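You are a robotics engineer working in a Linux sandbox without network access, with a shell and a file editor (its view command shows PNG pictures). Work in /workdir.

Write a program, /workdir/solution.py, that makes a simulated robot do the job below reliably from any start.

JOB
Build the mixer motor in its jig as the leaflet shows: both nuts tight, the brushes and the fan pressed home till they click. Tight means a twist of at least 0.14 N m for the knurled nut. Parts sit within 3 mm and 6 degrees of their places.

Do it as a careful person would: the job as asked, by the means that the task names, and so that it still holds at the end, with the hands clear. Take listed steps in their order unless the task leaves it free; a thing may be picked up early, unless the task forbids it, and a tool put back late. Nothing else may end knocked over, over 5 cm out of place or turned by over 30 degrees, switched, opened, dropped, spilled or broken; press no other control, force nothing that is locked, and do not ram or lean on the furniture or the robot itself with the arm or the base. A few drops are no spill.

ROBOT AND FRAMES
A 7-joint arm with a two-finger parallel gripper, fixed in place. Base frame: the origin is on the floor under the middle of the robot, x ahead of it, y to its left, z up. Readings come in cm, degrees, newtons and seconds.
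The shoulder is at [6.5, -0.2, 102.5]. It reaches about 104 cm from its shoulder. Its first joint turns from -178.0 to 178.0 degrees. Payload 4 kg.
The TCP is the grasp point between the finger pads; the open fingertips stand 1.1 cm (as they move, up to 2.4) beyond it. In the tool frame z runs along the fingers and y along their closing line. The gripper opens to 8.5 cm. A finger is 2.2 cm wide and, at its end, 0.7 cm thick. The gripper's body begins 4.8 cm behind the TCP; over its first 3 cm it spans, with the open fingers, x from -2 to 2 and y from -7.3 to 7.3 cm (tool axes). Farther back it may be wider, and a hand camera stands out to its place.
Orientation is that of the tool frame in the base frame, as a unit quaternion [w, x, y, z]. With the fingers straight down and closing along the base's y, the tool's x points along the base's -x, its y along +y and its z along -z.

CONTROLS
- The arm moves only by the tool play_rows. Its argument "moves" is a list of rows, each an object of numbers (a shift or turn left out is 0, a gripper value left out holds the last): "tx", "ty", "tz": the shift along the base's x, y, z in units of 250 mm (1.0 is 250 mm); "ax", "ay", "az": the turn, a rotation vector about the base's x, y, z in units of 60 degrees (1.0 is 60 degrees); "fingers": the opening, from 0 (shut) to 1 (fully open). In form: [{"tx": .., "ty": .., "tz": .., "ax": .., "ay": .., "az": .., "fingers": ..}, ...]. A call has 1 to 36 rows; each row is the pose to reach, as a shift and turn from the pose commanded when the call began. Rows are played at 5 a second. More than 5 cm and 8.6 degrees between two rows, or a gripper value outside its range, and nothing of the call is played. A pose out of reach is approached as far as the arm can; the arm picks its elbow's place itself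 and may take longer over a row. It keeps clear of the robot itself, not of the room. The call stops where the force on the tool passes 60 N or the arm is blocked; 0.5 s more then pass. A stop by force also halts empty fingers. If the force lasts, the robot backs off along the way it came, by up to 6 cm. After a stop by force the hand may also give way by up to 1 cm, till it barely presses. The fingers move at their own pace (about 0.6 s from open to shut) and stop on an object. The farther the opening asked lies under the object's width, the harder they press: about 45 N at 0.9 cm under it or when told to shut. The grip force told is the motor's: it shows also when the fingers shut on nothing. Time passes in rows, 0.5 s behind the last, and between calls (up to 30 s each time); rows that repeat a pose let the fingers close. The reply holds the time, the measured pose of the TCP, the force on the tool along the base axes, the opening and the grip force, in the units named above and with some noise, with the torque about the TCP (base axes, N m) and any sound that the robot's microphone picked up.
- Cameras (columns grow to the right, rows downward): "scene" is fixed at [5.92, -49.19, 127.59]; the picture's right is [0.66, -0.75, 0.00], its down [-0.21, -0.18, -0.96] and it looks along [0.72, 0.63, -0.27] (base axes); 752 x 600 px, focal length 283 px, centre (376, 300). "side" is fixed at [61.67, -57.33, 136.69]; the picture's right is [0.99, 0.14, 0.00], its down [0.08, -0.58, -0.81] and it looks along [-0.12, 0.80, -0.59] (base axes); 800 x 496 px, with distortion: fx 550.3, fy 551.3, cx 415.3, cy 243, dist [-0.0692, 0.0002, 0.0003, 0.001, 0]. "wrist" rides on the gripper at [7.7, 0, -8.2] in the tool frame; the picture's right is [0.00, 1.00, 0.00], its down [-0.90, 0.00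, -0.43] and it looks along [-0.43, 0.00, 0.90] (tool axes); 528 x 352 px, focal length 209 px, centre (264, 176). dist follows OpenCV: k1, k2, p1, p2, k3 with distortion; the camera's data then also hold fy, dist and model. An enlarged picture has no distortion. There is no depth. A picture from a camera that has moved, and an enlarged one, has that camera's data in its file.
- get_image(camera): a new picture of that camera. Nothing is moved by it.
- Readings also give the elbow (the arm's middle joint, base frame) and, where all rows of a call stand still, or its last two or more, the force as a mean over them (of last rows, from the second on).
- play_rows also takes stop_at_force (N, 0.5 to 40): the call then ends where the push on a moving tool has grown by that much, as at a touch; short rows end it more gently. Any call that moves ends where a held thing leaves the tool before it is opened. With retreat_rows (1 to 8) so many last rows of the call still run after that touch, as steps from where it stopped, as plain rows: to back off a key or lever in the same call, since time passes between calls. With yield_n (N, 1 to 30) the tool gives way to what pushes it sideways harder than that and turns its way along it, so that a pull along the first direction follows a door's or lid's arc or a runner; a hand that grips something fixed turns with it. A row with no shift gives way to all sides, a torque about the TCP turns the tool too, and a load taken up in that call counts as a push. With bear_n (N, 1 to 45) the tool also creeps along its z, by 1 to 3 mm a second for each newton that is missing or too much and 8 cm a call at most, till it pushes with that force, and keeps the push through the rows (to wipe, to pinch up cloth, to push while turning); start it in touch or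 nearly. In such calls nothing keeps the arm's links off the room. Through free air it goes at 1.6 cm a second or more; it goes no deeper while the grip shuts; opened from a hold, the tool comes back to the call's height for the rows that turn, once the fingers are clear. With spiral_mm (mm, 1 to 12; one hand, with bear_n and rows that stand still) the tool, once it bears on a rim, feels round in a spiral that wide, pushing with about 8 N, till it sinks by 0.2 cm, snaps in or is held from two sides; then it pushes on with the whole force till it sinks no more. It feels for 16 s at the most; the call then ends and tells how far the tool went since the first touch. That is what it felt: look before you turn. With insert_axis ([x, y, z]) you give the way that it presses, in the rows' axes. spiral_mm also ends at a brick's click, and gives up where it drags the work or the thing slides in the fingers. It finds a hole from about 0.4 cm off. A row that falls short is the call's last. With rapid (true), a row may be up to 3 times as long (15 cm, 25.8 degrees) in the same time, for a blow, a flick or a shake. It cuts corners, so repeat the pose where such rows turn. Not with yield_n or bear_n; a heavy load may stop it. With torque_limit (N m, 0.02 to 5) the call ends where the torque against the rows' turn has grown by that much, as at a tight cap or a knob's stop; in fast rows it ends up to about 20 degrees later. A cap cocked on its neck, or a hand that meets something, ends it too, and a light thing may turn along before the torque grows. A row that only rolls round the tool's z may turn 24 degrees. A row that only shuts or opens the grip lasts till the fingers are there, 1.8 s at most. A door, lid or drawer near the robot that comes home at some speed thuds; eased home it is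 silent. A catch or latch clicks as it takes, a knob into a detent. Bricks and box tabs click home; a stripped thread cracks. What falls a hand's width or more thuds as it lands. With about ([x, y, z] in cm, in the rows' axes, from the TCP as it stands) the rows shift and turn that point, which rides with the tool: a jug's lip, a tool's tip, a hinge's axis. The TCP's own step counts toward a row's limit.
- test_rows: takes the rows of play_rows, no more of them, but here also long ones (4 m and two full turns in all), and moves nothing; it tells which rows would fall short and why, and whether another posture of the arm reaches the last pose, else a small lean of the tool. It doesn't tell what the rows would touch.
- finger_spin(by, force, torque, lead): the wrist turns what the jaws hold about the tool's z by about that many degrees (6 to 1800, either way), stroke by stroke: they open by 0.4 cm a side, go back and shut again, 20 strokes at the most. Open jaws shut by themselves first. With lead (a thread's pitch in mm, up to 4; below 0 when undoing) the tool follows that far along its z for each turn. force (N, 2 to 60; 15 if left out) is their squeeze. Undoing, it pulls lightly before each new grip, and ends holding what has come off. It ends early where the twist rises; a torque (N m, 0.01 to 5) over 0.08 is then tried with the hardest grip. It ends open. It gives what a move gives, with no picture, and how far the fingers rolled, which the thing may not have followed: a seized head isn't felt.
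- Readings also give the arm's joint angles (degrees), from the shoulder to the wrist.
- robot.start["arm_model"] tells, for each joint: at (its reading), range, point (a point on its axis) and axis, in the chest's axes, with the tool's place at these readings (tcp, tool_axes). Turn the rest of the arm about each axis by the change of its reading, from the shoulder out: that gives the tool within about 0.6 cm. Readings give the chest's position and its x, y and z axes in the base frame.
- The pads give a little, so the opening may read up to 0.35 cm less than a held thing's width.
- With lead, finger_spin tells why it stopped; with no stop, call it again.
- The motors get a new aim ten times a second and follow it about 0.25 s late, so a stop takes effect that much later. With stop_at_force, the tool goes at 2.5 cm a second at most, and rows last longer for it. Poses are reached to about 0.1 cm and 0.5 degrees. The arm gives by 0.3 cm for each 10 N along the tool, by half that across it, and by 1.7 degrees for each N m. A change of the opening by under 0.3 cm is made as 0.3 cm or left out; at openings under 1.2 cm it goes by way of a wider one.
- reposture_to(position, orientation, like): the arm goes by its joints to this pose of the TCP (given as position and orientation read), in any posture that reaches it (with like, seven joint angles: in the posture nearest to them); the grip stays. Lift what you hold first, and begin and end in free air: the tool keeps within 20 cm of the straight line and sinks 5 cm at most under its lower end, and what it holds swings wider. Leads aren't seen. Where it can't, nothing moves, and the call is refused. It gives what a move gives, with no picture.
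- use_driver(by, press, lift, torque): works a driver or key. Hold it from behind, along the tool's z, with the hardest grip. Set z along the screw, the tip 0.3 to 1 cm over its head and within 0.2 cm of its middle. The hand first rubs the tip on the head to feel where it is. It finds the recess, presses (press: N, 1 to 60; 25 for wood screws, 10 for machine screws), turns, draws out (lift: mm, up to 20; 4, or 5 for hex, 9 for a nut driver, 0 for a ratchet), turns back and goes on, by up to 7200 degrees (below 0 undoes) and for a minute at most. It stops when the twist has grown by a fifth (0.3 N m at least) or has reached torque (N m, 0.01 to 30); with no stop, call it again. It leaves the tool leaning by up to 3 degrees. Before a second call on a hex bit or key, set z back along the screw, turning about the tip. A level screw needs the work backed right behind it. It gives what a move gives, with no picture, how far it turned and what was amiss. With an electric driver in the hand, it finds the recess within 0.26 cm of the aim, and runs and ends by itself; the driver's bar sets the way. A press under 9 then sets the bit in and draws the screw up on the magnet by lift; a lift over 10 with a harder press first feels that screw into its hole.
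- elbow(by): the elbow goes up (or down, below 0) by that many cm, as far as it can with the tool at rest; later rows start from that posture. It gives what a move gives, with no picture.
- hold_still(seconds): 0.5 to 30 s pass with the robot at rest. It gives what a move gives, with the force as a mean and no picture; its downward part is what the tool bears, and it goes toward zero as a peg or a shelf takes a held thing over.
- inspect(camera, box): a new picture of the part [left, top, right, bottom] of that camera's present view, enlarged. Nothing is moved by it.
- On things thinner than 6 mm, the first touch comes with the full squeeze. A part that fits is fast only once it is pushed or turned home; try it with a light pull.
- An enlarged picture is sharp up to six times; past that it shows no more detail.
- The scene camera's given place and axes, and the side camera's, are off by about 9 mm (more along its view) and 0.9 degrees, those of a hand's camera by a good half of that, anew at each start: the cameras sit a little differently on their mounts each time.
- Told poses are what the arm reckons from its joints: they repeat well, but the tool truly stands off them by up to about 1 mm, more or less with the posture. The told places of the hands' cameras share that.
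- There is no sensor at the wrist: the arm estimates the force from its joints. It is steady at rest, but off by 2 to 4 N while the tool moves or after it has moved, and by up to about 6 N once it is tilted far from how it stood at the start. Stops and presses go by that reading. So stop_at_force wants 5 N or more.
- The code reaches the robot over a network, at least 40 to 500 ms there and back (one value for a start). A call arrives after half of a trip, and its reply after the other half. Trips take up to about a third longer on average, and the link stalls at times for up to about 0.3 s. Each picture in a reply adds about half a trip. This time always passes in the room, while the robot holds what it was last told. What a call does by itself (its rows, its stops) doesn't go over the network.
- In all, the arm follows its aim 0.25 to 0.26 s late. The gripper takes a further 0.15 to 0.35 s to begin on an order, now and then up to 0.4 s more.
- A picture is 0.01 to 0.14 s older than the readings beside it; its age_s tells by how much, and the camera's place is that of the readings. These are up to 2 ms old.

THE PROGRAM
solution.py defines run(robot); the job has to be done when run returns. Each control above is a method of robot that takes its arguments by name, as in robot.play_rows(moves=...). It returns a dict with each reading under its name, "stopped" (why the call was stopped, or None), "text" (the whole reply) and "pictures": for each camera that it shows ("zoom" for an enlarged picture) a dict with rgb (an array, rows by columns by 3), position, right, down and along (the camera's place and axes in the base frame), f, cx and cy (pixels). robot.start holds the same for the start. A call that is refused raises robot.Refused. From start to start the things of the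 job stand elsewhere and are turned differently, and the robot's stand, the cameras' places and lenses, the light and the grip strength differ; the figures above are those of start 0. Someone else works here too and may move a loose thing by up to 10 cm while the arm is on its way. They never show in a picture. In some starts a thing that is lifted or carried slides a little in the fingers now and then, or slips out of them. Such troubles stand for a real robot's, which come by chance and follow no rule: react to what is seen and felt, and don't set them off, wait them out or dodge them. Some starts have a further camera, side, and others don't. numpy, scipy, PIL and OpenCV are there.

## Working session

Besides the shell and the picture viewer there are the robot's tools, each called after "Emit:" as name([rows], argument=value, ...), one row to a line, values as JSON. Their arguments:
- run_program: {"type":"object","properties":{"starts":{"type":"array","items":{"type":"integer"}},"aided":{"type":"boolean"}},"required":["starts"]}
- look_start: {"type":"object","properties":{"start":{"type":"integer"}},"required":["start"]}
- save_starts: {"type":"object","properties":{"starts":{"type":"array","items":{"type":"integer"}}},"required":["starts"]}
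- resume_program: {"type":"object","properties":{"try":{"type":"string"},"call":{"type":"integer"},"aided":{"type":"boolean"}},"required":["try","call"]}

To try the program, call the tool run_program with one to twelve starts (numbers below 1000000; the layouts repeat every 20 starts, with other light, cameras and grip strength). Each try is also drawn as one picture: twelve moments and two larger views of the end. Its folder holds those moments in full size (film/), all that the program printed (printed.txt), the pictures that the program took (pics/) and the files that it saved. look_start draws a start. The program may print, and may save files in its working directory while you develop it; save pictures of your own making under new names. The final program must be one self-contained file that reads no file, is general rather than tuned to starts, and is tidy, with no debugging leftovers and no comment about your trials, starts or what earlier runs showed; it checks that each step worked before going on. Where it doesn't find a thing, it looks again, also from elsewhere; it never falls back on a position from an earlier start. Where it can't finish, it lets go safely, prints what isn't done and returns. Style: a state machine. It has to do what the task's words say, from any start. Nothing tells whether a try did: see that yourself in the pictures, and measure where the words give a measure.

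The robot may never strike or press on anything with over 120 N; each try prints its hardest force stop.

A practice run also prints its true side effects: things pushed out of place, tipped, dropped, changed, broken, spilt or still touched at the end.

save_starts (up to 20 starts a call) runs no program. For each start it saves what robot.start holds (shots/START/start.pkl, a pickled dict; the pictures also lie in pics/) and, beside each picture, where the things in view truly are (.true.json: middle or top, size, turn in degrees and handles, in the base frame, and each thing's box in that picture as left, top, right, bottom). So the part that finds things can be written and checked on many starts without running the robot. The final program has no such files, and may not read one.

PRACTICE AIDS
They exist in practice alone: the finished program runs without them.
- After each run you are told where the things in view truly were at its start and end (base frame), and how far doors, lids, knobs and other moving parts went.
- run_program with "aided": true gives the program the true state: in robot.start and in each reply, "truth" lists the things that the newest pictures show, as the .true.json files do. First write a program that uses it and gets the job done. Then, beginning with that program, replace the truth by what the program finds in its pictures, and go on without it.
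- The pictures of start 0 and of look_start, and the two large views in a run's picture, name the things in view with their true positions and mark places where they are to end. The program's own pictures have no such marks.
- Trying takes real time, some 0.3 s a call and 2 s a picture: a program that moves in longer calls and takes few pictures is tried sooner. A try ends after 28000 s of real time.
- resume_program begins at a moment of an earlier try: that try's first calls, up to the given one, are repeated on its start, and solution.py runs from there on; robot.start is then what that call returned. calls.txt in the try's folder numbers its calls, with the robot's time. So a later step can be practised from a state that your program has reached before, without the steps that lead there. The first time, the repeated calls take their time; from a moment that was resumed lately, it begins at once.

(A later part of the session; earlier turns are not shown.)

```bash
cd /workdir && cat src/80_job.py | head -340
```

```text
# ---------------------------------------------------------------- the state machine

PECKS = [(0.11, angle) for angle in (0, 180, 60, 240, 120, 300)] + [(0.22, angle) for angle in range(0, 360, 40)]
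BRUSH_TRIES = [(0, 0), (0, 0.14), (0, -0.14), (0.13, 0.05), (-0.13, 0.05), (0, 0.28), (0, -0.26),
               (0.13, 0.2), (-0.13, 0.2), (0.13, -0.12), (-0.13, -0.12), (0.25, 0.05), (-0.25, 0.05)]
CIRCLES = [(radius, angle) for radius in (0.1, 0.2) for angle in range(0, 360, 45)]
SPAN = (-34, 104)                                          # the bearings that the survey takes in
RINGS = ((42, -8, 18), (53, -13, 15), (62, -18, 13))       # distance, lean and spacing of the survey's views
FAIR = 4.0                                                 # a grasp that costs more is worth a regrasp
PATIENCE = 12                                              # troubles in one step before the job is given up
MENDS = {"bearing": "seat", "nut": "screw", "brush": "pinch", "fan": "seat"}


class Job(Worker):
    """Each state is a method that returns the name of the next state."""

    def __init__(self, robot):
        super().__init__(robot)
        self.jig = self.views = self.first_chart = self.reason = None
        self.part = self.chosen = self.placing = self.bias = None
        self.done, self.flaws = [], []
        self.staging = self.entering = self.fast = False
        self.troubles = self.searches = self.mends = 0

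    @property
    def step(self):
        return STEPS[len(self.done)]

    @property
    def frame(self):
        """The motor's frame: that of the lower bracket, once it stands in the jig."""
        return self.done[0].pose if self.done else self.jig.pose @ shift(z=1.0)

    def advance(self, state):
        """Run one state. Returns the next one, which after a trouble is its remedy."""
        try:
            return getattr(self, state)()
        except (Trouble, self.arm.robot.Refused, ArithmeticError, LookupError, ValueError, cv2.error) as trouble:
            note(f"TROUBLE in {state}: {trouble}" + ("" if isinstance(trouble, Trouble) else traceback.format_exc()[-600:]))
            self.troubles, self.reason = self.troubles + 1, str(trouble)
            if self.troubles > PATIENCE + 6:
                return None
            if self.troubles > PATIENCE + (3 if self.arm.gripping else 0):
                return "leave"
            return getattr(trouble, "remedy", "recover")

    # -- after a trouble

    def recover(self):
        if self.held:
            return "withdraw" if self.entering else "set_down"
        return "verify" if self.entering else "choose" if self.bench else "survey"

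    def withdraw(self):
        """Draw the part back out the way it came, to put it down and take it anew."""
        self.entering = not self.edge_on(self.backed_off(), 0.3, 12)
        return "release" if self.entering else "set_down"

    def slipped(self):
        """The part has left the fingers: it may be on its way into the motor, or anywhere on the table."""
        thing = self.held
        thing.pose, thing.examined = self.arm.tool @ inv(self.hold), False
        self.held = self.grasp = self.hold = None
        self.arm.go(shift(z=3) @ self.arm.tool, 0.8)
        self.entering = bool(self.placing) and math.dist(thing.centre[:2], self.jig.centre[:2]) < 9
        if self.entering:
            return "trace"
        self.bench.things.remove(thing)
        return "survey"

    def leave(self):
        """Ease down whatever is still in the hand, and draw the hand clear."""
        if self.arm.gripping:
            height = self.room().lowest(self.arm.tool, self.arm.opening) - self.bench.height
            self.edge_on(shift(z=-height) @ self.arm.tool, 0.4)
            self.let_go()
        self.held = None
        if self.bench:
            self.rise()
        return None

    # -- finding things

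    def glide(self, polar):
        """Move through the free air high over the bench."""
        arm = self.arm
        for _ in range(4):
            if arm.play(eased(arm, arm.here(), np.array(polar, float), 4.0), FULL_OPEN):
                return
            if not arm.shied:
                break
        raise Trouble("the arm was stopped on its way")

    def survey(self):
        """Take pictures all over the table; each new search does so from other places."""
        arm, level, self.entering = self.arm, self.arm.shoulder[2] + 4.5, False
        if self.bench:
            self.rise()
        else:
            arm.go(shift(z=max(0.0, level + 2 - arm.tool[2, 3])) @ arm.tool, 3.0, FULL_OPEN)
            arm.reposture(0)
        self.views, span = [], SPAN
        for ring, (distance, lean, spacing) in enumerate(RINGS):
            bearings = np.arange(span[1] - self.searches * 0.4 % 1 * spacing, span[0] - spacing / 2, -spacing)
            bearings, views = bearings[::-1] if ring == 1 else bearings, []
            for bearing in bearings:
                self.glide([bearing, distance - 2 * (self.searches % 3), level, 0, lean, 0])
                views.append(arm.look([132, 12 - 6 * ring, 396, 188 - 6 * ring]))
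            if arm.eye.table is None:
                arm.eye.table = table_colour([view.rgb for view in views])
            seen = [bearing for bearing, view in zip(bearings, views)
                    if hue_map(view, "table")[:120, 130:400].mean() > 0.05]
            span = np.clip((min(seen) - 18, max(seen) + 18), *SPAN) if seen else span
            self.views += [view for view in views if hue_map(view, "table").mean() > 0.02]
        self.searches += 1
        return "take_stock" if self.bench else "calibrate"

    def calibrate(self):
        """Find the jig, and with it the true place of the hand camera."""
        arm, views = self.arm, []
        placed = find_jig(self.views, table_height(self.views))
        if placed is None:
            raise Trouble("the jig is not in sight")
        jig = Thing("jig", placed)
        bearing, top = arm.polar(placed)[0], placed[:3, 3] + 1.8 * Z
        for roll, lean, height in ((-120, (0, 0), 22), (-120, (0, 0), 36), (0, (0, 0), 36), (0, (0, 0), 22),
                                   (0, (30, 0), 21), (0, (-30, 0), 21), (0, (0, -28), 21), (120, (0, 0), 22)):
            rotation = arm.from_polar([bearing, 1, 0, *lean, roll])[:3, :3]
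            self.glide(arm.polar(pose(top + rotation[:, 2] * height / rotation[2, 2], rotation)))
            arm.raise_elbow(6)
            views.append(arm.look_at(jig.skin[::20], 2.0))
        jig.pose, misfit = calibrate(arm.eye, views, placed)
        note("calibrated", jig=jig.pose[:3, 3], misfit=misfit)
        if misfit > 0.12:
            raise Trouble("the views of the jig disagree")
        self.jig, self.bench = jig, Bench(jig.pose[2, 3])
        self.bench.things.append(jig)
        return "take_stock"

    def missing(self):
        return [kind for kind in KINDS for _ in range(KINDS[kind].count - len(self.bench.all(kind)))]

    def take_stock(self):
        """Strike out what is no longer in its place, and find what is missing."""
        bench = self.bench
        if not bench.all("leaflet"):
            bench.things += find_leaflet(Chart(bench, self.views, self.jig.centre, 70, 0.8), self.arm.shoulder)
        chart = Chart(bench, self.views, self.jig.centre, 62)
        bench.outline = table_outline(chart)
        bench.things = [thing for thing in bench.things
                        if thing.fitted or thing.kind not in KINDS or still_there(chart, thing)]
        census(chart, self.missing(), self.first_chart)
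        note("stock", job=self)
        self.views, self.first_chart = None, self.first_chart or chart
        return "survey" if self.searches == 1 and (self.missing() or not bench.all("leaflet")) else "choose"

    def refute(self, thing, why):
        """Strike out a thing that was likely never there, and look for it anew."""
        self.bench.things.remove(thing)
        self.bench.mirages.append(thing)
        raise Trouble(why, "survey")

    def examine(self, thing):
        """Look at a loose thing from close by, to see just how it lies; in doubt, from a third side too."""
        views = self.views_of(thing)
        placed, share, flat = fit_closely(self.bench, thing, views)
        if share > 0.15 and (share < 0.36 or not flat):
            views.append(self.view_of(thing, views, 2.0))
            placed, share, flat = fit_closely(self.bench, thing, views)
        note("located", thing, placed, share, views, flat=flat)
        if share < (0.28 if thing.solid.size > 3 else 0.33):
            self.refute(thing, f"the {thing.kind} is not where it was seen")
        if thing.rolled and flat:
            placed, thing.shifts = placed @ shift(z=0.7) @ spin(X, 90) @ shift(z=-0.7), 1
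        thing.pose, thing.flat, thing.examined = placed, flat, True

    # -- choosing what to pick up, and how

    def choose(self):
        self.entering, self.placing = False, None
        if len(self.done) == len(STEPS) or self.troubles > PATIENCE:
            return "leave"
        loose = [thing for thing in self.bench.loose() if thing.kind == self.step.kind]
        if not loose:
            self.reason = f"no {self.step.kind} is to be found"
            return "survey" if self.searches < 9 else "leave"
        self.arm.raise_elbow(35)
        self.part = min(loose, key=lambda thing: np.linalg.norm(thing.centre - self.jig.centre) - 30 * thing.shifts)
        self.examine(self.part)
        return "plan"

    def step_cost(self, thing, *ignored):
        return grasp_for_step(self.arm, self.room(thing, *ignored), thing, self.step, self.frame)

    def stage(self, thing):
        """Where to shift a thing: the step's part so that the step can follow, any other out of the way."""
        def sequel(shifted):
            if thing is self.part:
                handy = 1.5 * Z - unit((shifted.centre - self.arm.shoulder) * (1, 1, 0))
                return min(self.step_cost(shifted, thing)[0], 13 - 3 * shifted.pose[:3, 2] @ handy)
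            distance = np.linalg.norm(shifted.centre - self.part.centre)
            tilt = 0 if thing.kind in ("armature", "sleeve") else between(shifted.pose[:3, 2], Z)
            return 6 * ramp(distance, 16, 8) + tilt / 15

        return Staging(self.arm, self.bench, thing, sequel)

    def neighbours(self, thing):
        """The other loose things, the nearest first, each with its distance."""
        tree = cKDTree(thing.skin)
        others = [(tree.query(other.skin)[0].min(), other) for other in self.bench.loose() if other is not thing]
        return sorted(others, key=lambda pair: pair[0])

    def way_to_shift(self, thing, chain=()):
        """The thing and a grasp to shift it by; or, if others hinder that, one of them and a grasp for that."""
        near = [other for distance, other in self.neighbours(thing) if distance < 6 and other not in chain]
        loads = [other for other in near if lies_on(other, thing)]
        if not loads and thing.shifts < 3:
            options = []
            for placed in either_end(thing.kind, thing.pose):
                thing.pose = placed
                options.append((*self.stage(thing).grasp(), placed))
            _, grasp, thing.pose = min(options, key=lambda option: option[0])
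            if grasp:
                return thing, grasp
        for other in (loads or near)[:3] if len(chain) < 2 else ():
            found = self.way_to_shift(other, (*chain, thing))
            if found:
                return found
        return None

    def next_move(self):
        """What to pick up next, by which grasp, and whether it is only to be shifted."""
        part, loose = self.part, self.bench.loose()
        for thing in loose if not self.done else ():
            found = thing is not part and crowds(thing, self.frame) and self.way_to_shift(thing, (part,))
            if found:
                return (*found, True)
        cost, grasp = self.step_cost(part)
        covered = any(lies_on(other, part) for other in loose if other is not part)
        if grasp and not covered and (part.flat or part.shifts > 1) and (cost < FAIR or part.shifts):
            return part, grasp, False
        if part.shifts and not grasp:
            loose.sort(key=lambda thing: min(np.linalg.norm(thing.centre - at.centre) for at in (part, self.jig)))
            for thing in loose[1:5]:
                found = self.step_cost(part, thing)[1] and self.way_to_shift(thing, (part,))
                if found:
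                    return (*found, True)
        found = self.way_to_shift(part)
        if found:
            return (*found, True)
        if grasp:
            return part, grasp, False
        if part.cornered:
            self.refute(part, f"there is no way to grasp the {part.kind}")
        part.cornered = True
        raise Trouble(f"there is no way to grasp the {part.kind}")

    def plan(self):
        """Settle on the next move, looking closely at whatever the hand or the thing would pass narrowly."""
        doubtful = [other for distance, other in self.neighbours(self.part) if distance < 1.0 and not other.examined]
        if not doubtful:
            thing, grasp, self.staging = self.next_move()
            self.chosen = (thing, grasp)
            tools = [thing.pose @ grasp.hold @ shift(z=-back) for back in (0, 2, 4.5)]
            opening = open_wide(grasp.grip)
            doubtful = [other for other in self.bench.loose() if not other.examined
                        and (other is thing or min(hand_gap(tool, opening, other.skin) for tool in tools) < 0.9)]
            note("grasp", kind=thing.kind, staging=self.staging, pitch=grasp.pitch, hold=grasp.hold[:3, 3], polar=self.arm.polar(tools[0]))
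        for other in doubtful:
            self.examine(other)
        return "plan" if doubtful else "pick"

    def pick(self):
        self.take(*self.chosen)
        self.held.rolled = False
        if self.held.kind == "brush" and not self.staging:
            self.check_carbon()
        return "set_down" if self.staging else "bring"

    def set_down(self):
        """Put the held thing down on bare table; or back where it was, if it is slipping or no place is found."""
        arm, thing, goal = self.arm, self.held, None
        for _ in range(3):
            if not self.check_hold() and goal is not None:
                break
            at_origin = apart(arm.tool, shift(z=4) @ self.origin) < 0.5
            placed = None if self.unsure and at_origin else self.stage(thing).best(self.hold, self.grasp.grip.width)[1]
            goal = self.origin if placed is None else placed @ self.hold
            goal = shift(z=max(0.0, self.bench.height + 0.12 - hand_lowest(goal, self.grasp.grip.width))) @ goal
            note("set down", back=placed is None, at=goal[:3, 3], polar=arm.polar(goal))
            if placed is None and at_origin:
                break
            self.travel(shift(z=3 if placed is not None else 4) @ goal)
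        if self.edge_on(shift(z=0.7) @ goal, 0.5, 9):
            arm.go(shift(z=0.5) @ goal, 0.2)
            arm.go(goal, 0.1, stop_at_force=7)
        self.check_hold(least=1)
        self.let_go()
        thing.examined, thing.flat, thing.shifts = False, True, thing.shifts + (placed is not None)
        arm.go(arm.tool @ shift(z=-4.5), 0.8)
        if placed is None:
            raise Trouble(f"the {thing.kind} had to be put back", "choose")
        if topples(thing.kind, placed):
            self.bench.things.remove(thing)
            raise Trouble(f"the {thing.kind} had to be left to topple", "survey")
        return "choose"

    # -- fitting a part

    @property
    def home(self):
        """The part's place in the motor, as the hand camera last had it."""
        return self.bias @ self.frame @ self.placing.home

    @property
    def way(self):
        return self.frame[:3, :3] @ self.step.way

    def goal(self, short):
        """The tool's pose with the held part this far short of home."""
        return pose(-self.way * short) @ self.home @ self.hold

    def shortfall(self):
        placed = self.arm.tool @ inv(self.hold) if self.held else self.part.pose
        return float((self.home[:3, 3] - placed[:3, 3]) @ self.way)

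    def bring(self):
        """Settle how the part, as it lies in the fingers now, is to go in, and carry it to the motor."""
        self.check_hold()
        if self.unsure:
            raise Trouble(f"the {self.step.kind} has slid too far in the fingers")
        placing = best_placing(self.arm, self.room(), self.step, self.frame, self.hold, self.grasp.grip.width)
        if placing.home is None:
            raise Trouble(f"the {self.step.kind} can't be fitted as it is held")
        self.bias, self.placing = np.eye(4), placing
        note("placing", cost=placing.cost, drop=placing.drop, polar=self.arm.polar(self.goal(0)))
        self.arm.heard, self.fast, self.mends = [], self.step.kind not in MENDS, 0
        (self.travel if self.entering else self.convey)(self.goal(self.step.lead + self.step.hover))
```

```bash
cd /workdir && sed -n 340,660p src/80_job.py; cat src/90_run.py
```

```text
        (self.travel if self.entering else self.convey)(self.goal(self.step.lead + self.step.hover))
        self.entering = True
        return "aim"

    def anchor(self, view, point, reach=9.0, kinds=None):
        """How the motor's parts round this point stand off their recorded places, as this view has them."""
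        def moved(x):
            return pose(point) @ twist(x) @ pose(-point)

        sights = []
        for thing in [self.jig] + self.done:
            if kinds is None or thing.kind in kinds:
                local = carry(inv(thing.pose), point)
                near = thing.solid.within(lambda p, q=local: np.linalg.norm(p - q, axis=1) < reach)
                sights.append((view, near, lambda x, at=thing.pose: moved(x) @ at, self.bench.screens(point, thing)))
        x, _ = align(sights, (0.1, 0.1, 0.04, 0.05, 0.05, 0.3), 0.35)
        note("anchor", x=x, share=_, show=([view], [(s[1], s[2](x)) for s in sights]))
        return moved(x)

    def backed_off(self):
        """The tool's pose with the part drawn straight back to where it is aimed from."""
        return pose(-self.way * max(0.0, self.step.lead + self.step.hover - self.shortfall())) @ self.arm.tool

    def heed_slide(self, least):
        if self.check_hold(least=least) or self.unsure:
            self.arm.go(self.backed_off(), 0.5)
            raise Trouble(f"the {self.step.kind} has slid in the fingers", "bring")

    def aim(self):
        """Look at the part and its place together, and line them up."""
        arm, step = self.arm, self.step
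        self.heed_slide(0)
        entry = carry(self.frame @ self.placing.home, (0, 0, 0)) - self.way * step.lead
        around = np.array([(a, b, 0) for a in (-0.6, 0.6) for b in (-0.6, 0.6)] + [(0, 0, -0.8)])
        self.bias = self.anchor(arm.look_at(entry + step.guide[0] * around, 0.5), entry, *step.guide)
        self.line_up()
        if step.kind == "brush":
            return "plug"
        self.heed_slide(1)
        return "insert"

    def line_up(self):
        """Creep up to the entry, correcting as the part comes on."""
        arm, step = self.arm, self.step
        for gap in (0.9, 0.5, 0.35, 0.25, 0.2, 0.2):
            arm.go(self.goal(step.lead + gap), 0.4 if gap > 0.6 else 0.2)
            off = ((arm.tool - self.goal(step.lead + gap)) @ inv(self.hold))[:3, 3]
            if gap < 0.4 and np.linalg.norm(np.cross(off, self.way)) < 0.04:
                break
        note("aimed", gap=gap, off=off)

    def feed(self, end):
        """Go on, slowly at first, until the part is this far short of home. Returns whether it got there."""
        first = max(end, self.shortfall() - 0.9)
        return self.edge_on(self.goal(first), 0.1) and (first == end or self.edge_on(self.goal(end), 0.3))

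    def insert(self):
        """Feed the part in. Where it is held up, see whether it has slid, and try a little to each side."""
        arm, step, drop = self.arm, self.step, self.placing.drop
        tries, centre, deepest = 0, self.bias, self.shortfall()
        side, enough = unit(np.cross(self.way, self.frame[:3, 0])), max(drop, step.tight) + 0.25
        while not self.feed(drop if drop > 0.4 else -0.4) and self.shortfall() > enough:
            slid = self.check_hold(least=1)
            short = self.shortfall()
            note("held up", short=short, force=arm.force, tries=tries)
            astray = farthest(self.held.solid, arm.tool @ inv(self.hold), self.goal(short) @ inv(self.hold))
            if tries == len(PECKS) or slid and astray > 0.8:
                raise Trouble(f"the {step.title} does not go in")
            if short < enough:
                break
            if short < deepest - 0.6:
                tries, centre, deepest = 0, self.bias, short
            arm.go(pose(-self.way * 0.4) @ arm.tool, 0.2)
            radius, angle = PECKS[tries]
            self.bias, tries = pose(turn(self.way, angle) @ side * radius * (not slid)) @ centre, tries + 1
            arm.go(self.goal(short + 0.3), 0.1)
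        note("inserted", short=self.shortfall(), force=arm.force, off=arm.tool[:3, 3] - self.goal(0)[:3, 3])
        if step.kind == "bearing":
            self.press(self.goal(0), 12, 0.3 if step.title == "lower bearing" else None)
        if step.kind == "fan":
            self.press(self.goal(0), 46)
        if step.kind in ("bearing", "nut"):
            self.let_go()
            return MENDS[step.kind]
        return "release"

    def press(self, home, most, slack=None):
        """Push toward this pose of the tool, on its line, till a click is heard or the force is `most`; then ease off.

        With `slack`, a stop that near to the pose will do; held up farther off, the tool feels round in a small circle.
        Returns how far short of the pose it stopped.
        """
        arm, way, side = self.arm, self.way, unit(np.cross(self.way, self.frame[:3, 0]))
        arm.aim, start, rest = arm.tool, arm.tool, arm.force
        offsets, offset, gain, stride = iter(CIRCLES), np.zeros(3), 0.0, 0.0
        for _ in range(70):
            error = home[:3, 3] + offset - arm.tool[:3, 3]
            ahead, pushing = error @ way, (rest - arm.force) @ way
            note("push", short=ahead, off=error - way * ahead, force=arm.force, sound=arm.heard)
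            if "snap" in arm.heard or ahead < -0.45 or slack and ahead < slack and gain < 0.03 and pushing > 20:
                break
            if pushing > most - 1.5:
                radius, angle = next(offsets, (None, None))
                if slack is None or ahead < slack or radius is None:
                    break
                error = error - offset
                offset = turn(way, angle) @ side * radius
                error = error + offset
            stride = np.clip((most - pushing) / 24, -0.1, 0.55 if gain > 0.6 * stride > 0 and ahead > 1.1 else 0.25)
            before = arm.tool[:3, 3]
            if not arm.push(way * stride + 0.8 * (error - way * ahead), 0.2):
                break
            gain = (arm.tool[:3, 3] - before) @ way
        eased_off = pose(way * ((arm.tool[:3, 3] - start[:3, 3]) @ way) + offset) @ start
        arm.play(arm.line(arm.aim, eased_off, 0.4), base=arm.aim)
        return ahead

    def seat(self):
        """Press a bearing, or a fan that has not clicked, home with the fingertips; a cocked bearing at its rim too."""
        arm, thing, short = self.arm, self.part, max(self.shortfall(), 0.0)
        opening = 1.1 if self.step.title == "upper bearing" else 0.5
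        rotation = (self.home @ self.chosen[1].hold)[:3, :3]
        edge = -1.1 if rotation[2, 0] > 0.2 else 0
        goal = pose(carry(self.home, (0, 0, thing.solid.high[2])) - rotation @ (edge, 0, tip_reach(opening)), rotation)
        if self.mends:
            self.travel(shift(z=short + 3) @ goal, opening)
        else:
            arm.go(shift(z=1.3) @ arm.tool, 0.4)
            arm.set_fingers(opening)
        for aside in (0,) if not edge else (0.65, -0.65, 0) if self.mends else (0, 0.65, -0.65, 0):
            spot = pose(unit(rotation[:, 0] * (1, 1, 0)) * aside) @ goal
            arm.go(shift(z=short + 0.5) @ spot, 0.3)
            arm.go(shift(z=short + 0.3) @ spot, 0.1)
            arm.go(shift(z=-0.2) @ spot, 0.1, stop_at_force=6)
            slack = 0.07 if thing.kind == "bearing" and not aside else None
            left = self.press(spot, 46 if self.mends or not edge else 36, slack)
            note("seated", aside=aside, left=left)
            if left < 0.08 and not aside:
                break
            arm.go(shift(z=0.6) @ arm.tool, 0.3)
        arm.go(shift(z=4) @ arm.tool, 0.8)
        return "verify"

    def screw(self):
        """Take a nut that sits on its stud squarely, and turn it down tight."""
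        arm, grasp = self.arm, self.chosen[1]
        tool = pose(-self.way * max(self.shortfall(), 0.0)) @ self.home @ grasp.hold
        if self.mends:
            self.travel(shift(z=3) @ tool, open_wide(grasp.grip))
        if apart(arm.tool, tool) > 0.08 or between(arm.tool[:3, 2], tool[:3, 2]) > 1.5:
            self.edge_on(tool, 0.2)
        for _ in range(4):
            arm.read(arm.robot.finger_spin(by=900, force=15, torque=0.25, lead=1.0))
            note("spun", width=arm.opening, left=(arm.tool[:3, 3] - (self.home @ grasp.hold)[:3, 3]), text=arm.stopped)
            if arm.stopped:
                break
        self.fast, arm.aim = "torque asked for" in (arm.stopped or ""), arm.tool
        arm.go(shift(z=4) @ arm.tool, 0.8)
        return "verify"

    def give(self):
        """How far the top of the motor has given way to the part."""
        top = self.done[7]
        view = self.arm.look_at(top.skin[::10], 1.0)
        shifts, screens = np.arange(-0.6, 1.2, 0.04), self.bench.screens(top.centre, top)
        scores = sweep(top.solid, self.bias @ top.pose, shifts[:, None] * self.way, [view], 0.08, screens)
        note("give", shift=shifts[scores.argmax()], score=scores.max(), show=([view], [(top.solid, pose(shifts[scores.argmax()] * self.way) @ self.bias @ top.pose)]))
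        return shifts[scores.argmax()]

    def plug(self):
        """Slide a brush part way into its holder. A miss is seen, not felt: the motor tips that easily."""
        arm, step, centre = self.arm, self.step, self.bias
        across = np.cross(Z, self.way)
        for aside, up in BRUSH_TRIES:
            if aside or up:
                self.bias = pose(across * aside + Z * up) @ centre
                self.line_up()
            arm.push(self.way * (self.shortfall() - step.lead + 0.55), 0.09)
            if self.shortfall() + self.give() < step.lead - 0.22:
                break
            arm.push(-self.way * 0.85, 0.15)
            if self.give() < -0.15:
                break
        else:
            self.part.rolled = self.part.carbon < 0.586
            raise Trouble("the brush finds no way in")
        for reach in (0.15, 0.25, 0.35):
            arm.push(self.way * (self.shortfall() - 0.8), 0.09)
            if self.shortfall() + self.give() < 0.97:
                break
            wiggle = [pose(d * reach * k) @ arm.aim
                      for d in (Z, across, Z) for k in (0.5, 1, 0.5, 0, -0.5, -1, -0.5, 0)]
            arm.play(wiggle, base=arm.aim)
        short = self.shortfall()
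        self.let_go()
        self.part.pose = pose(-self.way * short) @ self.frame @ self.placing.home
        arm.go(shift(z=4) @ arm.tool, 0.5)
        return "pinch"

    def pinch(self):
        """Squeeze a brush home: one finger on its cap, the other behind the upper bracket."""
        arm, brush, top = self.arm, self.part, self.done[7]
        home = self.frame @ self.placing.home
        width = 6.76
        poses = [home @ shift(3.2) @ spin(Z, -12 * side) @ pose((-1.41, -2.15 * side, 0.4), tool_down(yaw))
                 for side in (1, -1) for yaw in (90, -90)]
        tips = min(poses, key=lambda tool: strain(arm, tool @ shift(z=-2)))
        self.travel(tips @ shift(z=-7.5), FULL_OPEN)
        view = arm.look_at(np.vstack([top.skin[::10], brush.skin[::10]]), 0.8)
        bias = self.anchor(view, top.centre, 6.0, ("upper bracket",))
        shorts, screens = np.arange(-0.1, 1.5, 0.04), self.bench.screens(brush.centre, brush)
        found = []
        for sag in (0, 3, 6, 9, 12):
            placed = bias @ home @ shift(1.2, 0, 0.7) @ spin(Y, -sag) @ shift(-1.2, 0, -0.7)
            scores = sweep(brush.solid, placed, -shorts[:, None] * self.way, [view], 0.08, screens)
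            found.append((scores.max(), shorts[scores.argmax()], 2.9 * math.tan(math.radians(sag)), placed))
        _, short, sag, placed = max(found, key=lambda f: f[0])
        note("brush stands", short=short, sag=sag, score=[f[0] for f in found], show=([view], [(brush.solid, pose(-self.way * short) @ placed)]))

        def hand(left, opening, rise):
            """The pose with the outer finger on the cap of a brush that is `left` short of home."""
            offset = Z * rise - self.way * (left + (width - opening) / 2)
            return pose(offset) @ bias @ tips @ shift(z=-tip_reach(opening))

        start = hand((short + FULL_OPEN - width) / 2, FULL_OPEN, -sag / 2)
        arm.go(shift(z=2.4) @ start, 0.6)
        arm.go(shift(z=2.0) @ start, 0.2)
        arm.go(start, 0.2, stop_at_force=7)
        note("pinch stopped", when=arm.stopped, off=arm.tool[:3, 3] - start[:3, 3], force=arm.force)
        if sag > 0.2:
            arm.go(hand(short - 0.2, FULL_OPEN, -sag / 2), 0.1)
            arm.go(hand(short - 0.45, FULL_OPEN, sag / 2), 0.08)
            short -= 0.3
        last = -1.1
        for left in np.arange(short + 0.1, -1.2, -0.36):
            opening = width + max(left, 0)
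            arm.play([hand(max(left, 0), opening, sag / 2)] * 2, width + left, base=arm.aim)
            note("push", left=left, width=arm.opening, force=arm.force, torque=arm.torque, sound=arm.heard)
            if left < last:
                break
            if "snap" in arm.heard:
                last = max(last, min(left, -0.1))
        arm.play([hand(0.8, FULL_OPEN, sag / 2)], FULL_OPEN, base=arm.aim)
        arm.go(shift(z=5) @ arm.tool, 0.6)
        return "verify"

    def release(self):
        self.let_go()
        self.arm.go(shift(z=4) @ self.arm.tool, 0.8)
        return "verify"

    # -- checking a step

    def motor_views(self, margin):
        """Two views of the part, each set right by the parts that are in place."""
        views = self.views_of(self.part, margin)
        for view in views:
            view.tool = inv(self.anchor(view, self.part.pose[:3, 3])) @ view.tool
        return views

    def standing(self, placed):
        """How far a part in this pose is short of home, and whether it is on its way there: in line and not tilted."""
        home, middle = self.frame @ self.placing.home, self.part.solid.middle
        offset = carry(home, middle) - carry(placed, middle)
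        upright = between(placed[:3, 2], home[:3, 2]) < (14 if self.part.kind in MENDS else 5)
        return float(offset @ self.way), upright and np.linalg.norm(np.cross(offset, self.way)) < 0.4

    def verify(self):
        """See that the part sits in its place, and has clicked or is tight if it should be."""
        thing = self.part
        thing.pose = self.frame @ self.placing.home
        views, screens = self.motor_views(2.0), self.bench.screens(thing.centre, thing)
        placed, share = refine(thing.solid, thing.pose, views, (0.1, 0.1, 0.2, 3, 3, 2), 0.4, screens)
        note("verified", thing, placed, share, views, local=(inv(self.frame) @ placed)[:3, 3], tilt=between(placed[:3, 2], Z))
        short, in_line = self.standing(placed)
        if thing.kind == "bearing":
            self.fast = short < 0.06 and between(placed[:3, 2], Z) < 4
        self.fast = self.fast or thing.kind in ("brush", "fan") and "snap" in self.arm.heard
        if share < (0.3 if self.mends else 0.38) or short > 0.24 or not in_line:
            raise Trouble(f"the {self.step.title} is not in its place", "trace")
        if not self.fast and self.mends < 3:
            self.mends += 1
            raise Trouble(f"the {self.step.title} is not fast", MENDS[thing.kind])
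        if not self.fast:
            self.flaws.append(f"the {self.step.title} is not fast")
        if thing.kind not in ("armature", "upper bracket"):     # later parts are aimed by how these stand off home
            thing.pose = refine(thing.solid, thing.pose, views, (0.1, 0.1, 0.002, 0.02, 0.02, 1), 0.3, screens)[0]
        thing.fitted = True
        self.done.append(thing)
        self.troubles, self.searches = 0, 1
        return "choose"

    def trace(self):
        """Look for the part all along its way into the motor, and choose how to go on from there."""
        thing, lead, home = self.part, self.step.lead, self.frame @ self.placing.home
        thing.pose = pose(-self.way * lead / 2) @ home
        views, screens = self.motor_views(2.5 + lead / 2), self.bench.screens(thing.centre, thing)
        guesses = [nudged(home, np.r_[-self.way * short, turn(Z, yaw) @ X * tilt], thing.solid.middle)
                   for short in np.arange(0, lead + 1.1, 1.0)
                   for tilt, yaw in [(0, 0)] + [(8, yaw) for yaw in range(0, 360, 90)]]
        tried = [search(thing.solid, guess, views, 0.75, 0.15, (0,), 0.6, screens) for guess in guesses]
        fits = [refine(thing.solid, guess, views, (0.3, 0.3, 0.3, 6, 6, 5), 0.3, screens)
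                for guess, _ in sorted(tried, key=lambda pair: -pair[1])[:4]]
        placed, share = max(fits, key=lambda pair: pair[1])
        note("traced", thing, placed, share, views, standing=self.standing(placed))
        if share < 0.36:
            self.bench.things.remove(thing)
            return "survey"
        thing.pose, thing.shifts, self.mends = placed, 0, self.mends + 1
        short, in_line = self.standing(placed)
        if in_line and short < 0.2:
            return "verify"
        return MENDS[thing.kind] if in_line and thing.kind in MENDS and short < lead - 0.1 else "choose"


def run(robot):
    job, state = Job(robot), "survey"
    while state:
        state = job.advance(state)
    for flaw in job.flaws:
        print(f"Not done: {flaw}.")
    left = [step.title for step in STEPS[len(job.done):]]
    if left:
        print(f"Not done: {', '.join(left)}. Stopped because {job.reason}.")
```

```bash
cd /workdir && cat src/60_grasp.py src/62_staging.py src/45_world.py
```

```text
# ---------------------------------------------------------------- the steps, and grasps that suit them

# A grip pinches a line that runs along the part's z, from z0 to z1. `yaws` are the headings of the
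# hand camera in the part's frame and `pitches` the fingers' angles to that line (None: any). The pads
# keep above `floor` (None: the grip only serves to shift the part), and come on `slack` wider than the
# part. An `endwise` grip closes along the part's z.
Grip = namedtuple("Grip", "at z0 z1 floor width yaws cost pitches slack endwise", defaults=[None, 1.2, False])
ACROSS = (0, 180)
ALONG = (90, 270)
ASLANT = tuple(a + b for a in ACROSS for b in (-45, -30, -15, 15, 30, 45))
GRIPS = {
    "lower bracket": [Grip(at, 13.6, 16.5, 13.4, 0.58, yaws, cost)
                      for at in STUDS for yaws, cost in ((ALONG, 0), (None, 0.6))]
                     + [Grip(at, 5.6, 8.0, None, 0.58, ALONG + ACROSS, 0.3) for at in STUDS],
    "bearing": [Grip((0, 0), 0.15, 0.7, 0.13, 2.2, None, 0)],
    "air baffle": [Grip((0, 0), 0.8, 1.7, 0.8, 6.1, ACROSS, 0), Grip((0, 0), 0.8, 1.7, 0.8, 6.1, ASLANT, 0.8)],
    "field coil": [Grip((0, 0), 3.8, 6.3, 3.5, 5.5, ACROSS, 0), Grip((0, 0), 3.8, 6.3, 3.5, 5.7, ASLANT, 1.5),
                   Grip((0, 0), 6.5, 7.2, None, 5.0, ALONG, 2, (-90, -80, 80, 90))],
    "armature": [Grip((0, 0), 11.5, 13.5, 10.9, 2.38, None, 0), Grip((0, 0), 6, 9, 3, 3.57, None, 3),
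                 Grip((0, 0), 6.5, 9, None, 3.57, None, 0),
                 Grip((0, 0), 0.2, 1.8, None, 0.78, None, 6), Grip((0, 0), 14.7, 16.2, None, 0.78, None, 6)],
    "sleeve": [Grip((0, 0), 2.2, 4.2, 1.2, 1.2, None, 0), Grip((0, 0), 2.09, 2.1, None, 4.2, None, 4, (0,), 1.2, True)],
    "upper bracket": [Grip((0, 0), 1.2, 3.1, 1.0, 6.4, ACROSS, 0)]
                     + [Grip((0, y), 1.2, 3.1, 0.8, 2.2, ALONG, 3) for y in (2.5, -2.5)],
    "nut": [Grip((0, 0), 0.7, 1.6, 0.8, 1.9, None, 0), Grip((0, 0), 0.79, 0.8, None, 1.6, None, 4, (0,), 1.2, True)],
    "brush": [Grip((-1.35, 0), 0, 1.4, 0.2, 1.4, (0,), 0), Grip((-0.85, 0), 0, 1.4, None, 1.4, ACROSS, 0),
              Grip((-0.85, 0), 0.9, 1.4, None, 1.4, ACROSS, 3, (0, -10, 10)),
              Grip((0, 0), 0.3, 1.1, None, 3.4, ALONG, 2, (0, -20, 20, -60, 60))],
    "fan": [Grip((0, 0), 0, 1.2, 0.1, 5.0, None, 0)],
}

# A step brings a part to one of its `homes` in the motor's frame, going along `way` for `lead` cm from
# where it first meets the motor; the last `tight` cm take force. It may be let go `drops` short of home.
# `pitch` is the range of angles between the fingers and the part's axis, with the best in the middle.
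# It is aimed from `hover` cm off, by the `guide`: how far round the entry to look, and at which parts.
Step = namedtuple("Step", "title kind homes way lead tight drops pitch hover guide")
BY_STUD, BY_STUDS, BY_SHAFT = (3.4, ("lower bracket",)), (7.0, ("lower bracket",)), (3.4, ("armature",))


def turned(home, step):
    return [home @ spin(Z, angle) for angle in range(0, 360, step)]


STEPS = [
    Step("lower bracket", "lower bracket", turned(shift(), 180), -Z,
         lead=0.8, tight=0, drops=(0,), pitch=(-15, 0, 35), hover=1.2, guide=(10.0, ("jig",))),
    Step("lower bearing", "bearing", turned(shift(z=1.7), 15), -Z,
         lead=0.4, tight=0.4, drops=(0.27, 0.4), pitch=(30, 35, 50), hover=1.2, guide=(6.0, ("lower bracket",))),
    Step("air baffle", "air baffle", turned(shift(z=3.6), 180), -Z,
         lead=11.7, tight=0, drops=(2.0, 2.3, 2.6, 3.0), pitch=(-10, 0, 20), hover=2.0, guide=BY_STUDS),
    Step("field coil", "field coil", turned(shift(z=4.28), 180), -Z,
         lead=11.4, tight=0, drops=(0,), pitch=(-10, 0, 20), hover=2.0, guide=BY_STUDS),
    Step("armature", "armature", turned(shift(z=0.8), 15), -Z,
         lead=10.7, tight=0, drops=(0,), pitch=(-10, 0, 60), hover=1.0, guide=(7.0, None)),
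    *[Step("sleeve", "sleeve", turned(shift(x, 0, 10.45), 15), -Z,
           lead=6.25, tight=0, drops=(0, 0.5), pitch=(-10, 0, 50), hover=2.0, guide=BY_STUD) for x, _ in STUDS],
    Step("upper bracket", "upper bracket", turned(shift(z=12.15), 180), -Z,
         lead=3.85, tight=0, drops=(0,), pitch=(-10, 0, 20), hover=2.5, guide=BY_STUDS),
    Step("upper bearing", "bearing", turned(shift(z=15.5), 15), -Z,
         lead=3.0, tight=2.8, drops=(0.27, 0.4), pitch=(0, 0, 0), hover=2.5, guide=BY_SHAFT),
    *[Step("nut", "nut", turned(shift(x, 0, 15.22), 15), -Z,
           lead=1.45, tight=0.6, drops=(0.3,), pitch=(0, 0, 0), hover=2.5, guide=BY_STUD) for x, _ in STUDS],
    *[Step("brush", "brush", [shift(0, 3.2 * side, 12.3) @ spin(Z, -90 * side)], -side * Y,
           lead=1.7, tight=0.8, drops=(0.8,), pitch=(0, 0, 0), hover=2.5, guide=(5.0, ("upper bracket",)))
      for side in (1, -1)],
    Step("fan", "fan", turned(shift(z=17.0), 30), -Z,
         lead=1.5, tight=1.2, drops=(0,), pitch=(0, 0, 0), hover=5.0, guide=BY_SHAFT),
]
Grasp = namedtuple("Grasp", "hold grip pitch")      # `hold` is the tool's pose in the part's frame
Placing = namedtuple("Placing", "cost home drop")


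def pad_corners(width):
    tip = tip_reach(width)
    return np.array([(x, 0, z) for x in (-1.1, 1.1) for z in (tip, tip - 3.8)])


def grasps(thing, arm, table, pitches, fitting):
    """Grasps from above that keep off the table, for fitting the thing or for shifting it, each with its cost."""
    up = thing.pose[2, :3]
    outward = thing.pose[:3, :3].T @ (thing.centre - arm.shoulder) * (1, 1, 0)
    level = heading(up if np.hypot(*up[:2]) > 0.15 else outward)
    grips = [grip for grip in GRIPS[thing.kind] if grip.floor is not None or not fitting]
    narrow = [grip._replace(slack=0.6, cost=grip.cost + 1.5) for grip in grips if thing.cornered and not fitting]
    for grip in grips + narrow:
        tip, corners = tip_reach(grip.width), pad_corners(grip.width)
        line = np.c_[np.tile(grip.at, (12, 1)), np.linspace(grip.z0, grip.z1, 12)]
        for yaw in grip.yaws or level + np.arange(0, 360, 15):
            for pitch in grip.pitches or pitches:
                rotation = turn(Z, yaw) @ turn(Y, -pitch) @ turn(X, 90 * grip.endwise) @ tool_down(0)
                if rotation[:, 2] @ up > -0.45 or abs(rotation[:, 1] @ up) > (0.45 if fitting else 0.72):
                    continue
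                for aside in (0,) if pitch == 0 and up[2] > 0.9 else (0, -0.4, 0.4, -0.7, 0.7, -0.88, 0.88):
                    hold = pose(line.mean(0) - rotation @ (aside, 0, tip - 1.4), rotation)
                    lowest = min(hand_lowest(thing.pose @ hold, opening) for opening in (grip.width, open_wide(grip)))
                    clearance = 0.17 if between(rotation[:, 2], -up) < 15 else 0.09
                    back = (table + clearance - lowest) / -(rotation[:, 2] @ up)
                    if fitting and rotation[2, 2] < -0.2:
                        back = max(back, (grip.floor - carry(hold, corners)[:, 2].min()) / -rotation[2, 2])
                    hold = hold @ shift(z=-max(back, 0))
                    local = carry(inv(hold), line)
                    inside = (np.abs(local[:, 0]) < 1.02) & (local[:, 2] < tip - 0.03)
                    if inside.mean() > min(0.4, 0.6 / (grip.z1 - grip.z0)):
                        cost = grip.cost + 1.5 * (1 - inside.mean()) + 0.2 * abs(local[inside, 0].mean())
                        yield cost + 2 * abs(rotation[:, 1] @ up), Grasp(hold, grip, pitch)


def tightness(gap, least=0.15):
    return math.inf if gap < least else 0.25 * max(0.0, 1 / gap - 1)


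def open_wide(grip):
    return min(FULL_OPEN, grip.width + grip.slack)


def pick_cost(thing, grasp, room):
    opening, tool = open_wide(grasp.grip), thing.pose @ grasp.hold
    if hand_gap(grasp.hold, opening, thing.solid.skin, 0.3) < 0.2 or room.hand_gap(tool, grasp.grip.width, 0.3) < 0.05:
        return math.inf
    return tightness(min(room.hand_gap(tool @ shift(z=-back), opening, 1.0) for back in (0, 2, 4.5)), 0.1)


def best_placing(arm, room, step, frame, hold, width):
    """The cheapest way to bring a part, held so, to one of the step's homes."""
    way, best = frame[:3, :3] @ step.way, Placing(math.inf, None, 0)
    homes = [home @ spin(Z, -heading(hold[:, 1])) for home in step.homes] if step.kind in ROUND else step.homes
    costs = [max(strain(arm, pose(-way * back) @ frame @ home @ hold) for back in (0, step.lead + step.hover))
             for home in homes]
    for cost, index in sorted(zip(costs, range(len(costs)))):
        for drop in step.drops:
            total = cost + 0.5 * (drop - step.drops[0])
            if total < best.cost:
                tool = frame @ homes[index] @ hold
                gap = min(room.hand_gap(pose(-way * back) @ tool, width + 0.8, 1.0)
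                          for back in np.linspace(drop + 0.12, max(step.lead, 3), 3))
                best = min(best, Placing(total + tightness(gap, 0.08), homes[index], drop), key=lambda p: p.cost)
    return best


def best_grasp(arm, room, thing, candidates, place_cost):
    """The cheapest of these grasps, counting the pick and what follows it."""
    ranked = []
    for cost, grasp in candidates:
        tool = thing.pose @ grasp.hold
        cost += max(strain(arm, tool), strain(arm, shift(z=4) @ tool), strain(arm, tool @ shift(z=-4.5)))
        cost += sum(1.5 for tried in thing.tried
                    if apart(tried, tool) < 1.5 and np.trace(tried[:3, :3].T @ tool[:3, :3]) > 2.9)
        if cost < math.inf:
            ranked.append((cost, grasp))
    best_cost, best = math.inf, None
    for cost, grasp in sorted(ranked, key=lambda pair: pair[0]):
        if cost < best_cost:
            cost += pick_cost(thing, grasp, room)
        if cost < best_cost:
            cost += place_cost(grasp)
        if cost < best_cost:
            best_cost, best = cost, grasp
    return best_cost, best


def grasp_for_step(arm, room, thing, step, frame):
    least, best, most = step.pitch
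    known = {}

    def place_cost(grasp):
        hold = grasp.hold
        if step.kind in ROUND:
            hold = spin(Z, -heading(hold[:, 1])) @ hold
        key = (np.round(hold, 2) + 0.0).tobytes()
        if key not in known:
            known[key] = best_placing(arm, room, step, frame, hold, grasp.grip.width).cost
        return known[key]

    candidates = grasps(thing, arm, room.bench.support(thing.centre), range(least, most + 1, 5), True)
    candidates = [(cost + abs(grasp.pitch - best) / 25, grasp) for cost, grasp in candidates]
    return best_grasp(arm, room, thing, candidates, place_cost)


# ---------------------------------------------------------------- putting a thing down for a better grasp

def topples(kind, rotation):
    """Whether a flat thing that is let go of in this attitude falls over onto its foot."""
    if kind not in ("air baffle", "upper bracket", "fan") or not 45 < between(rotation[:3, 2], Z) < 75:
        return False
    skin = SOLIDS[kind].skin @ rotation[:3, :3].T
    return (skin[skin[:, 2].argmin()] - skin.mean(0))[:2] @ unit(rotation[:2, 2]) > 0.2


class Staging:
    """Ways to put a thing down on bare table. `sequel` tells what it then costs to go on with it."""

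    def __init__(self, arm, bench, thing, sequel):
        self.arm, self.bench, self.thing, self.sequel = arm, bench, thing, sequel
        self.room, self.sequels, self.known = Room(bench, thing), {}, {}
        others = [other for other in bench.things + bench.mirages if other is not thing]
        self.taken = cKDTree(np.vstack([other.skin[:, :2] for other in others]))
        self.spots = self.free_spots()

    def free_spots(self):
        """Points with room round them within easy reach, well apart, each with its cost."""
        arm, jig = self.arm, self.bench.all("jig")[0]
        polar = np.array([(bearing, distance) for bearing in np.arange(-40, 100, 2.0) for distance in range(40, 68, 2)])
        angle = np.radians(polar[:, 0])
        points = arm.shoulder[:2] + polar[:, 1:] * np.c_[np.cos(angle), np.sin(angle)]
        clear = self.taken.query(points)[0] - min(self.thing.solid.size, 4.5)
        edge = inset(self.bench.outline, points) - min(self.thing.solid.size, 4.5)
        costs = (3 * ramp(clear, 5.5, 0.8) + 2 * ramp(edge, 10, 2) + ramp(np.abs(polar[:, 1] - 54), 5, 16)
                 + ramp(np.linalg.norm(points - jig.centre[:2], axis=1), 18, 8)
                 + np.linalg.norm(points - self.thing.centre[:2], axis=1) / 50)
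        spots = []
        for i in np.argsort(costs):
            alone = all(math.dist(points[i], spot[:2]) > 6 for _, spot in spots)
            if alone and clear[i] > 0.8 and edge[i] > 2 and len(spots) < 6:
                spots.append((costs[i], np.r_[points[i], self.bench.height]))
        return spots

    def after(self, index, placed):
        """What it costs to go on with the thing once it is put down so at this spot."""
        if topples(self.thing.kind, placed):
            placed = at_rest(self.thing.solid, swing(placed[:3, 2], Z) @ placed[:3, :3], self.spots[index][1])
        lying = abs(placed[2, 2]) < 0.5
        yaw = heading(placed[:, 2]) if lying else 0 if self.thing.kind in (*ROUND, "fan") else heading(placed[:, 0])
        key = (index, round(placed[2, 2], 1), round(yaw / 30) % 12)
        if key not in self.sequels:
            self.sequels[key] = self.sequel(Thing(self.thing.kind, placed))
        return self.sequels[key]

    def attitudes(self, hold):
        """How the thing, held so, might be put down. A flat one, held from below, may be left to topple upright."""
        kind, closing, fingers = self.thing.kind, hold[:3, 1] * (1, 1, 0), hold[:3, 2]
        if abs(hold[2, 1]) > 0.7:
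            return [swing(up, Z) for up in ups(kind, KINDS[kind].rests + KINDS[kind].falls, -fingers)]
        resting = [turn(closing, angle) for angle in range(0, 360, 90) if rests_well(kind, turn(closing, angle))]
        resting += [swing(up, Z) for up in ups(kind, KINDS[kind].falls, -fingers)]
        tipped = [turn(closing, angle) for angle in (61, -61, 69, -69) if fingers[2] > 0]
        return resting + [rotation for rotation in tipped if topples(kind, rotation)]

    def best(self, hold, width):
        """The cheapest pose in which to put the thing down, held so, and its cost."""
        arm, kind, solid, options = self.arm, self.thing.kind, self.thing.solid, []
        for rotation in self.attitudes(hold):
            lean = between(rotation @ hold[:3, 2], -Z)
            for index, (cost, point) in enumerate(self.spots if lean < 81 else ()):
                cost += max(0.0, lean - 63) / 4
                first = at_rest(solid, rotation, point)
                drop = self.bench.height - hand_lowest(first @ hold, width + 0.8)
                if drop < (0.45 if kind == "brush" else 0.1):
                    for yaw in range(0, 360, 30):
                        placed = nudged(first, (0, 0, 0, 0, 0, yaw), solid.middle)
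                        options.append((cost + 4 * max(drop, 0) + strain(arm, placed @ hold), index, placed))
        best_cost, best = math.inf, None
        for cost, index, placed in sorted(options, key=lambda option: option[0]):
            if cost < best_cost:
                footprint, tool = carry(placed, solid.skin[::5]), placed @ hold
                clear, edge = self.taken.query(footprint[:, :2])[0].min(), inset(self.bench.outline, footprint).min()
                if clear < 0.8 or edge < 1.5:
                    continue
                gap = self.room.hand_gap(tool, min(width + 0.8, FULL_OPEN), 1.0)
                cost += strain(arm, tool @ shift(z=-4.5)) + 2 * tightness(gap, 0.5)
            if cost < best_cost:
                cost += self.after(index, placed)
            if cost < best_cost:
                best_cost, best = cost, placed
        return best_cost, best

    def grasp(self):
        """The cheapest grasp with which to shift the thing, and its cost."""
        def place_cost(grasp):
            hold = grasp.hold
            if self.thing.kind in (*ROUND, "fan"):
                hold = spin(Z, -heading(hold[:, 1])) @ hold
            key = (np.round(hold, 1) + 0.0).tobytes()
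                self.known[key] = self.best(hold, grasp.grip.width)[0]

        def unease(grasp):
            """For a leaning hand, and for the lever of the thing's weight."""
            pinch = carry(thing.pose, (*grasp.grip.at, (grasp.grip.z0 + grasp.grip.z1) / 2))
            return between((thing.pose @ grasp.hold)[:3, 2], -Z) / 50 + math.dist(pinch[:2], thing.centre[:2]) / 2.5

        thing = self.thing
        floors = [self.bench.support(thing.centre)] + [self.bench.height + 0.8] * thing.cornered
        candidates = [(cost + unease(grasp) + 2 * shallow, grasp) for shallow, floor in enumerate(floors)
                      for cost, grasp in grasps(thing, self.arm, floor, range(-180, 180, 10), False)]
        return best_grasp(self.arm, self.room, thing, candidates, place_cost)


def lies_on(upper, lower):
    """Whether a thing that does not rest flat has some of its body right over the other."""
    if upper.flat or np.linalg.norm(upper.centre - lower.centre) > upper.solid.size + lower.solid.size:
        return False
    above, below = upper.skin, lower.skin
    distance, nearest = cKDTree(below[:, :2]).query(above[:, :2])
    near = distance < 0.3
    return bool(near.any() and above[near, 2].mean() > below[nearest[near], 2].mean())


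def crowds(thing, frame):
    """Whether a loose thing lies where the lower bracket is to stand."""
    return bool((np.abs(carry(inv(frame), thing.skin)[:, :2]) < (5.3, 3.2)).all(1).any())


# ---------------------------------------------------------------- what stands on the bench, and ways past it

class Thing:
    def __init__(self, kind, placed):
        self.kind, self.pose = kind, placed
        self.fitted, self.examined, self.cornered, self.flat = False, False, False, True
        self.rolled, self.carbon = False, math.inf      # of a brush: if it lies on its side, and its carbon's width
        self.shifts = self.misses = 0
        self.tried = []         # poses of the tool from which it was to be picked up

    @property
    def solid(self):
        return SOLIDS[self.kind]

    @property
    def skin(self):
        return carry(self.pose, self.solid.skin)

    @property
    def centre(self):
        return carry(self.pose, self.solid.middle)


class Bench:
    def __init__(self, height):
        self.height, self.outline = height, np.zeros((0, 2))
        self.things, self.mirages = [], []

    def all(self, kind):
        return [thing for thing in self.things if thing.kind == kind]

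    def loose(self):
        return [thing for thing in self.things if thing.kind in GRIPS and not thing.fitted]

    def support(self, points, kind=None):
        """The height of the table, jig or board at these points, or of a peg that this kind would sit on."""
        height = np.full(points.shape[:-1], float(self.height))
        for thing in self.all("jig") + self.all("board"):
            local, plate = carry(inv(thing.pose), points)[..., :2], thing.solid.prisms[0]
            height[(np.abs(local) < plate.half).all(-1)] = self.height + plate.z1
            for peg in PEGS if thing.kind == "board" and kind in ("bearing", "nut") else ():
                height[np.linalg.norm(local - peg, axis=-1) < 1.0] = self.height + (1.4 if kind == "bearing" else 2.0)
        return height

    def screens(self, near, *ignored):
        """The things that may hide something near this point."""
        return [(thing.solid, thing.pose) for thing in self.things
                if thing not in ignored and np.linalg.norm(thing.centre - near) < thing.solid.size + 16]


class Room:
    """The free space over the bench, with some things left out and perhaps a load in the hand."""

    def __init__(self, bench, *ignored, load=None):
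        self.bench, self.height, self.load = bench, bench.height, load
        self.points = np.vstack([thing.skin for thing in bench.things if thing not in ignored] + [np.full((1, 3), 1e3)])
        self.tree = cKDTree(self.points)

    def hand_gap(self, tool, opening, most=3.0):
        return hand_gap(tool, opening, self.points, most)

    def lowest(self, tool, opening):
        """The height of the lowest point of the hand and its load."""
        return min(hand_lowest(tool, opening), math.inf if self.load is None else carry(tool, self.load)[:, 2].min())

    def gap(self, tool, opening, most=3.0):
        gap = min(self.hand_gap(tool, opening, most), self.lowest(tool, opening) - self.height)
        if self.load is not None:
            gap = min(gap, self.tree.query(carry(tool, self.load), distance_upper_bound=most)[0].min())
        return gap


def strain(arm, tool):
    """What a pose costs the arm: little in the middle of its range, infinity beyond it."""
    spare, bearing = arm.spare(tool), heading(tool[:3, 3] - arm.shoulder)
    if spare < 0 or abs(bearing) > 112:
        return math.inf
    roll = math.degrees(math.atan2(tool[1, 0] + tool[0, 1], tool[0, 0] - tool[1, 1]))
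    return max(0, 3 - spare) / 3 + (wrap(roll - bearing) / 150) ** 4


def eased(arm, start, goal, pace):
    """Poses from one polar pose to another, gently started and ended."""
    way = goal - start
    shift_rows = np.linalg.norm([math.radians(way[0]) * max(start[1], goal[1]), way[1], way[2]]) / pace
    turn_rows = (abs(way[0] + way[5]) + np.hypot(*way[3:5]) * (1 + abs(way[5]) / 90)) / 7.5
    rows = max(shift_rows, turn_rows)
    if rows < 0.005:
        return []
    steps = np.r_[0.3, 0.7, np.ones(max(0, math.ceil(rows - 2))), 0.7, 0.3] if rows > 1 else np.ones(2)
    return [arm.from_polar(start + way * share) for share in np.cumsum(steps) / steps.sum()]


def raised(arm, polar, level):
    """The polar pose at this height, drawn in as far as the arm needs."""
    polar = polar.copy()
    polar[2] = level
    for change in sorted(np.arange(-16, 13, 1.0), key=abs):
        if arm.spare(arm.from_polar(polar + np.eye(6)[1] * change)) > 0.2:
            return polar + np.eye(6)[1] * change
    return polar


def route(arm, room, start, goal, opening, pace):
    """A path from a polar pose to the goal that keeps clear of everything: direct, or else over the top."""
    origin, end = arm.from_polar(start), arm.polar(goal)
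    if abs(end[5]) > 175 and abs(start[5] - end[5]) > 300:
        end[5] -= 360 * np.sign(end[5])
    first, last = room.gap(origin, opening), room.gap(goal, opening)

    def leg(a, b, most):
        """By how much a leg lacks the gap that it needs: `most`, or less near a tight end of the way."""
        checked, slack = eased(arm, a, b, 1.2), 0.0
        if not all(arm.spare(tool) > -0.3 for tool in checked[::3]):
            return -5.0
        for tool in checked:
            need = min(most, first - 0.15 + 0.2 * apart(tool, origin), last - 0.15 + 0.2 * apart(tool, goal))
            slack = min(slack, room.gap(tool, opening, max(need, 0) + 0.1) - need)
        return slack

    if min(first, last) > 1 and leg(start, end, 2.2) >= 0:
        return eased(arm, start, end, pace)
    best, best_slack = None, -math.inf
    for level in max(start[2], end[2]) + np.arange(0, 40, 3.0):
        up, over = raised(arm, start, level), raised(arm, end, level)
        for corners in ([start, up, over, end],
                        [start, up, np.r_[up[0], min(up[1], 52), level, 0, 0, up[5]],
                         np.r_[over[0], min(over[1], 52), level, 0, 0, over[5]], over, end]):
            needs = [min(first, 0.8) - 0.15] + [2.2] * (len(corners) - 3) + [min(last, 0.8) - 0.15]
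            worst = min(leg(a, b, need) for a, b, need in zip(corners, corners[1:], needs))
            if worst > best_slack + 0.05 or worst >= 0:
                best, best_slack = corners, worst
            if worst >= 0:
                break
        if best_slack >= 0:
            break
    if best_slack < -0.6:
        raise Trouble("no free way for the arm")
    return [tool for a, b in zip(best, best[1:]) for tool in eased(arm, a, b, pace)]
```

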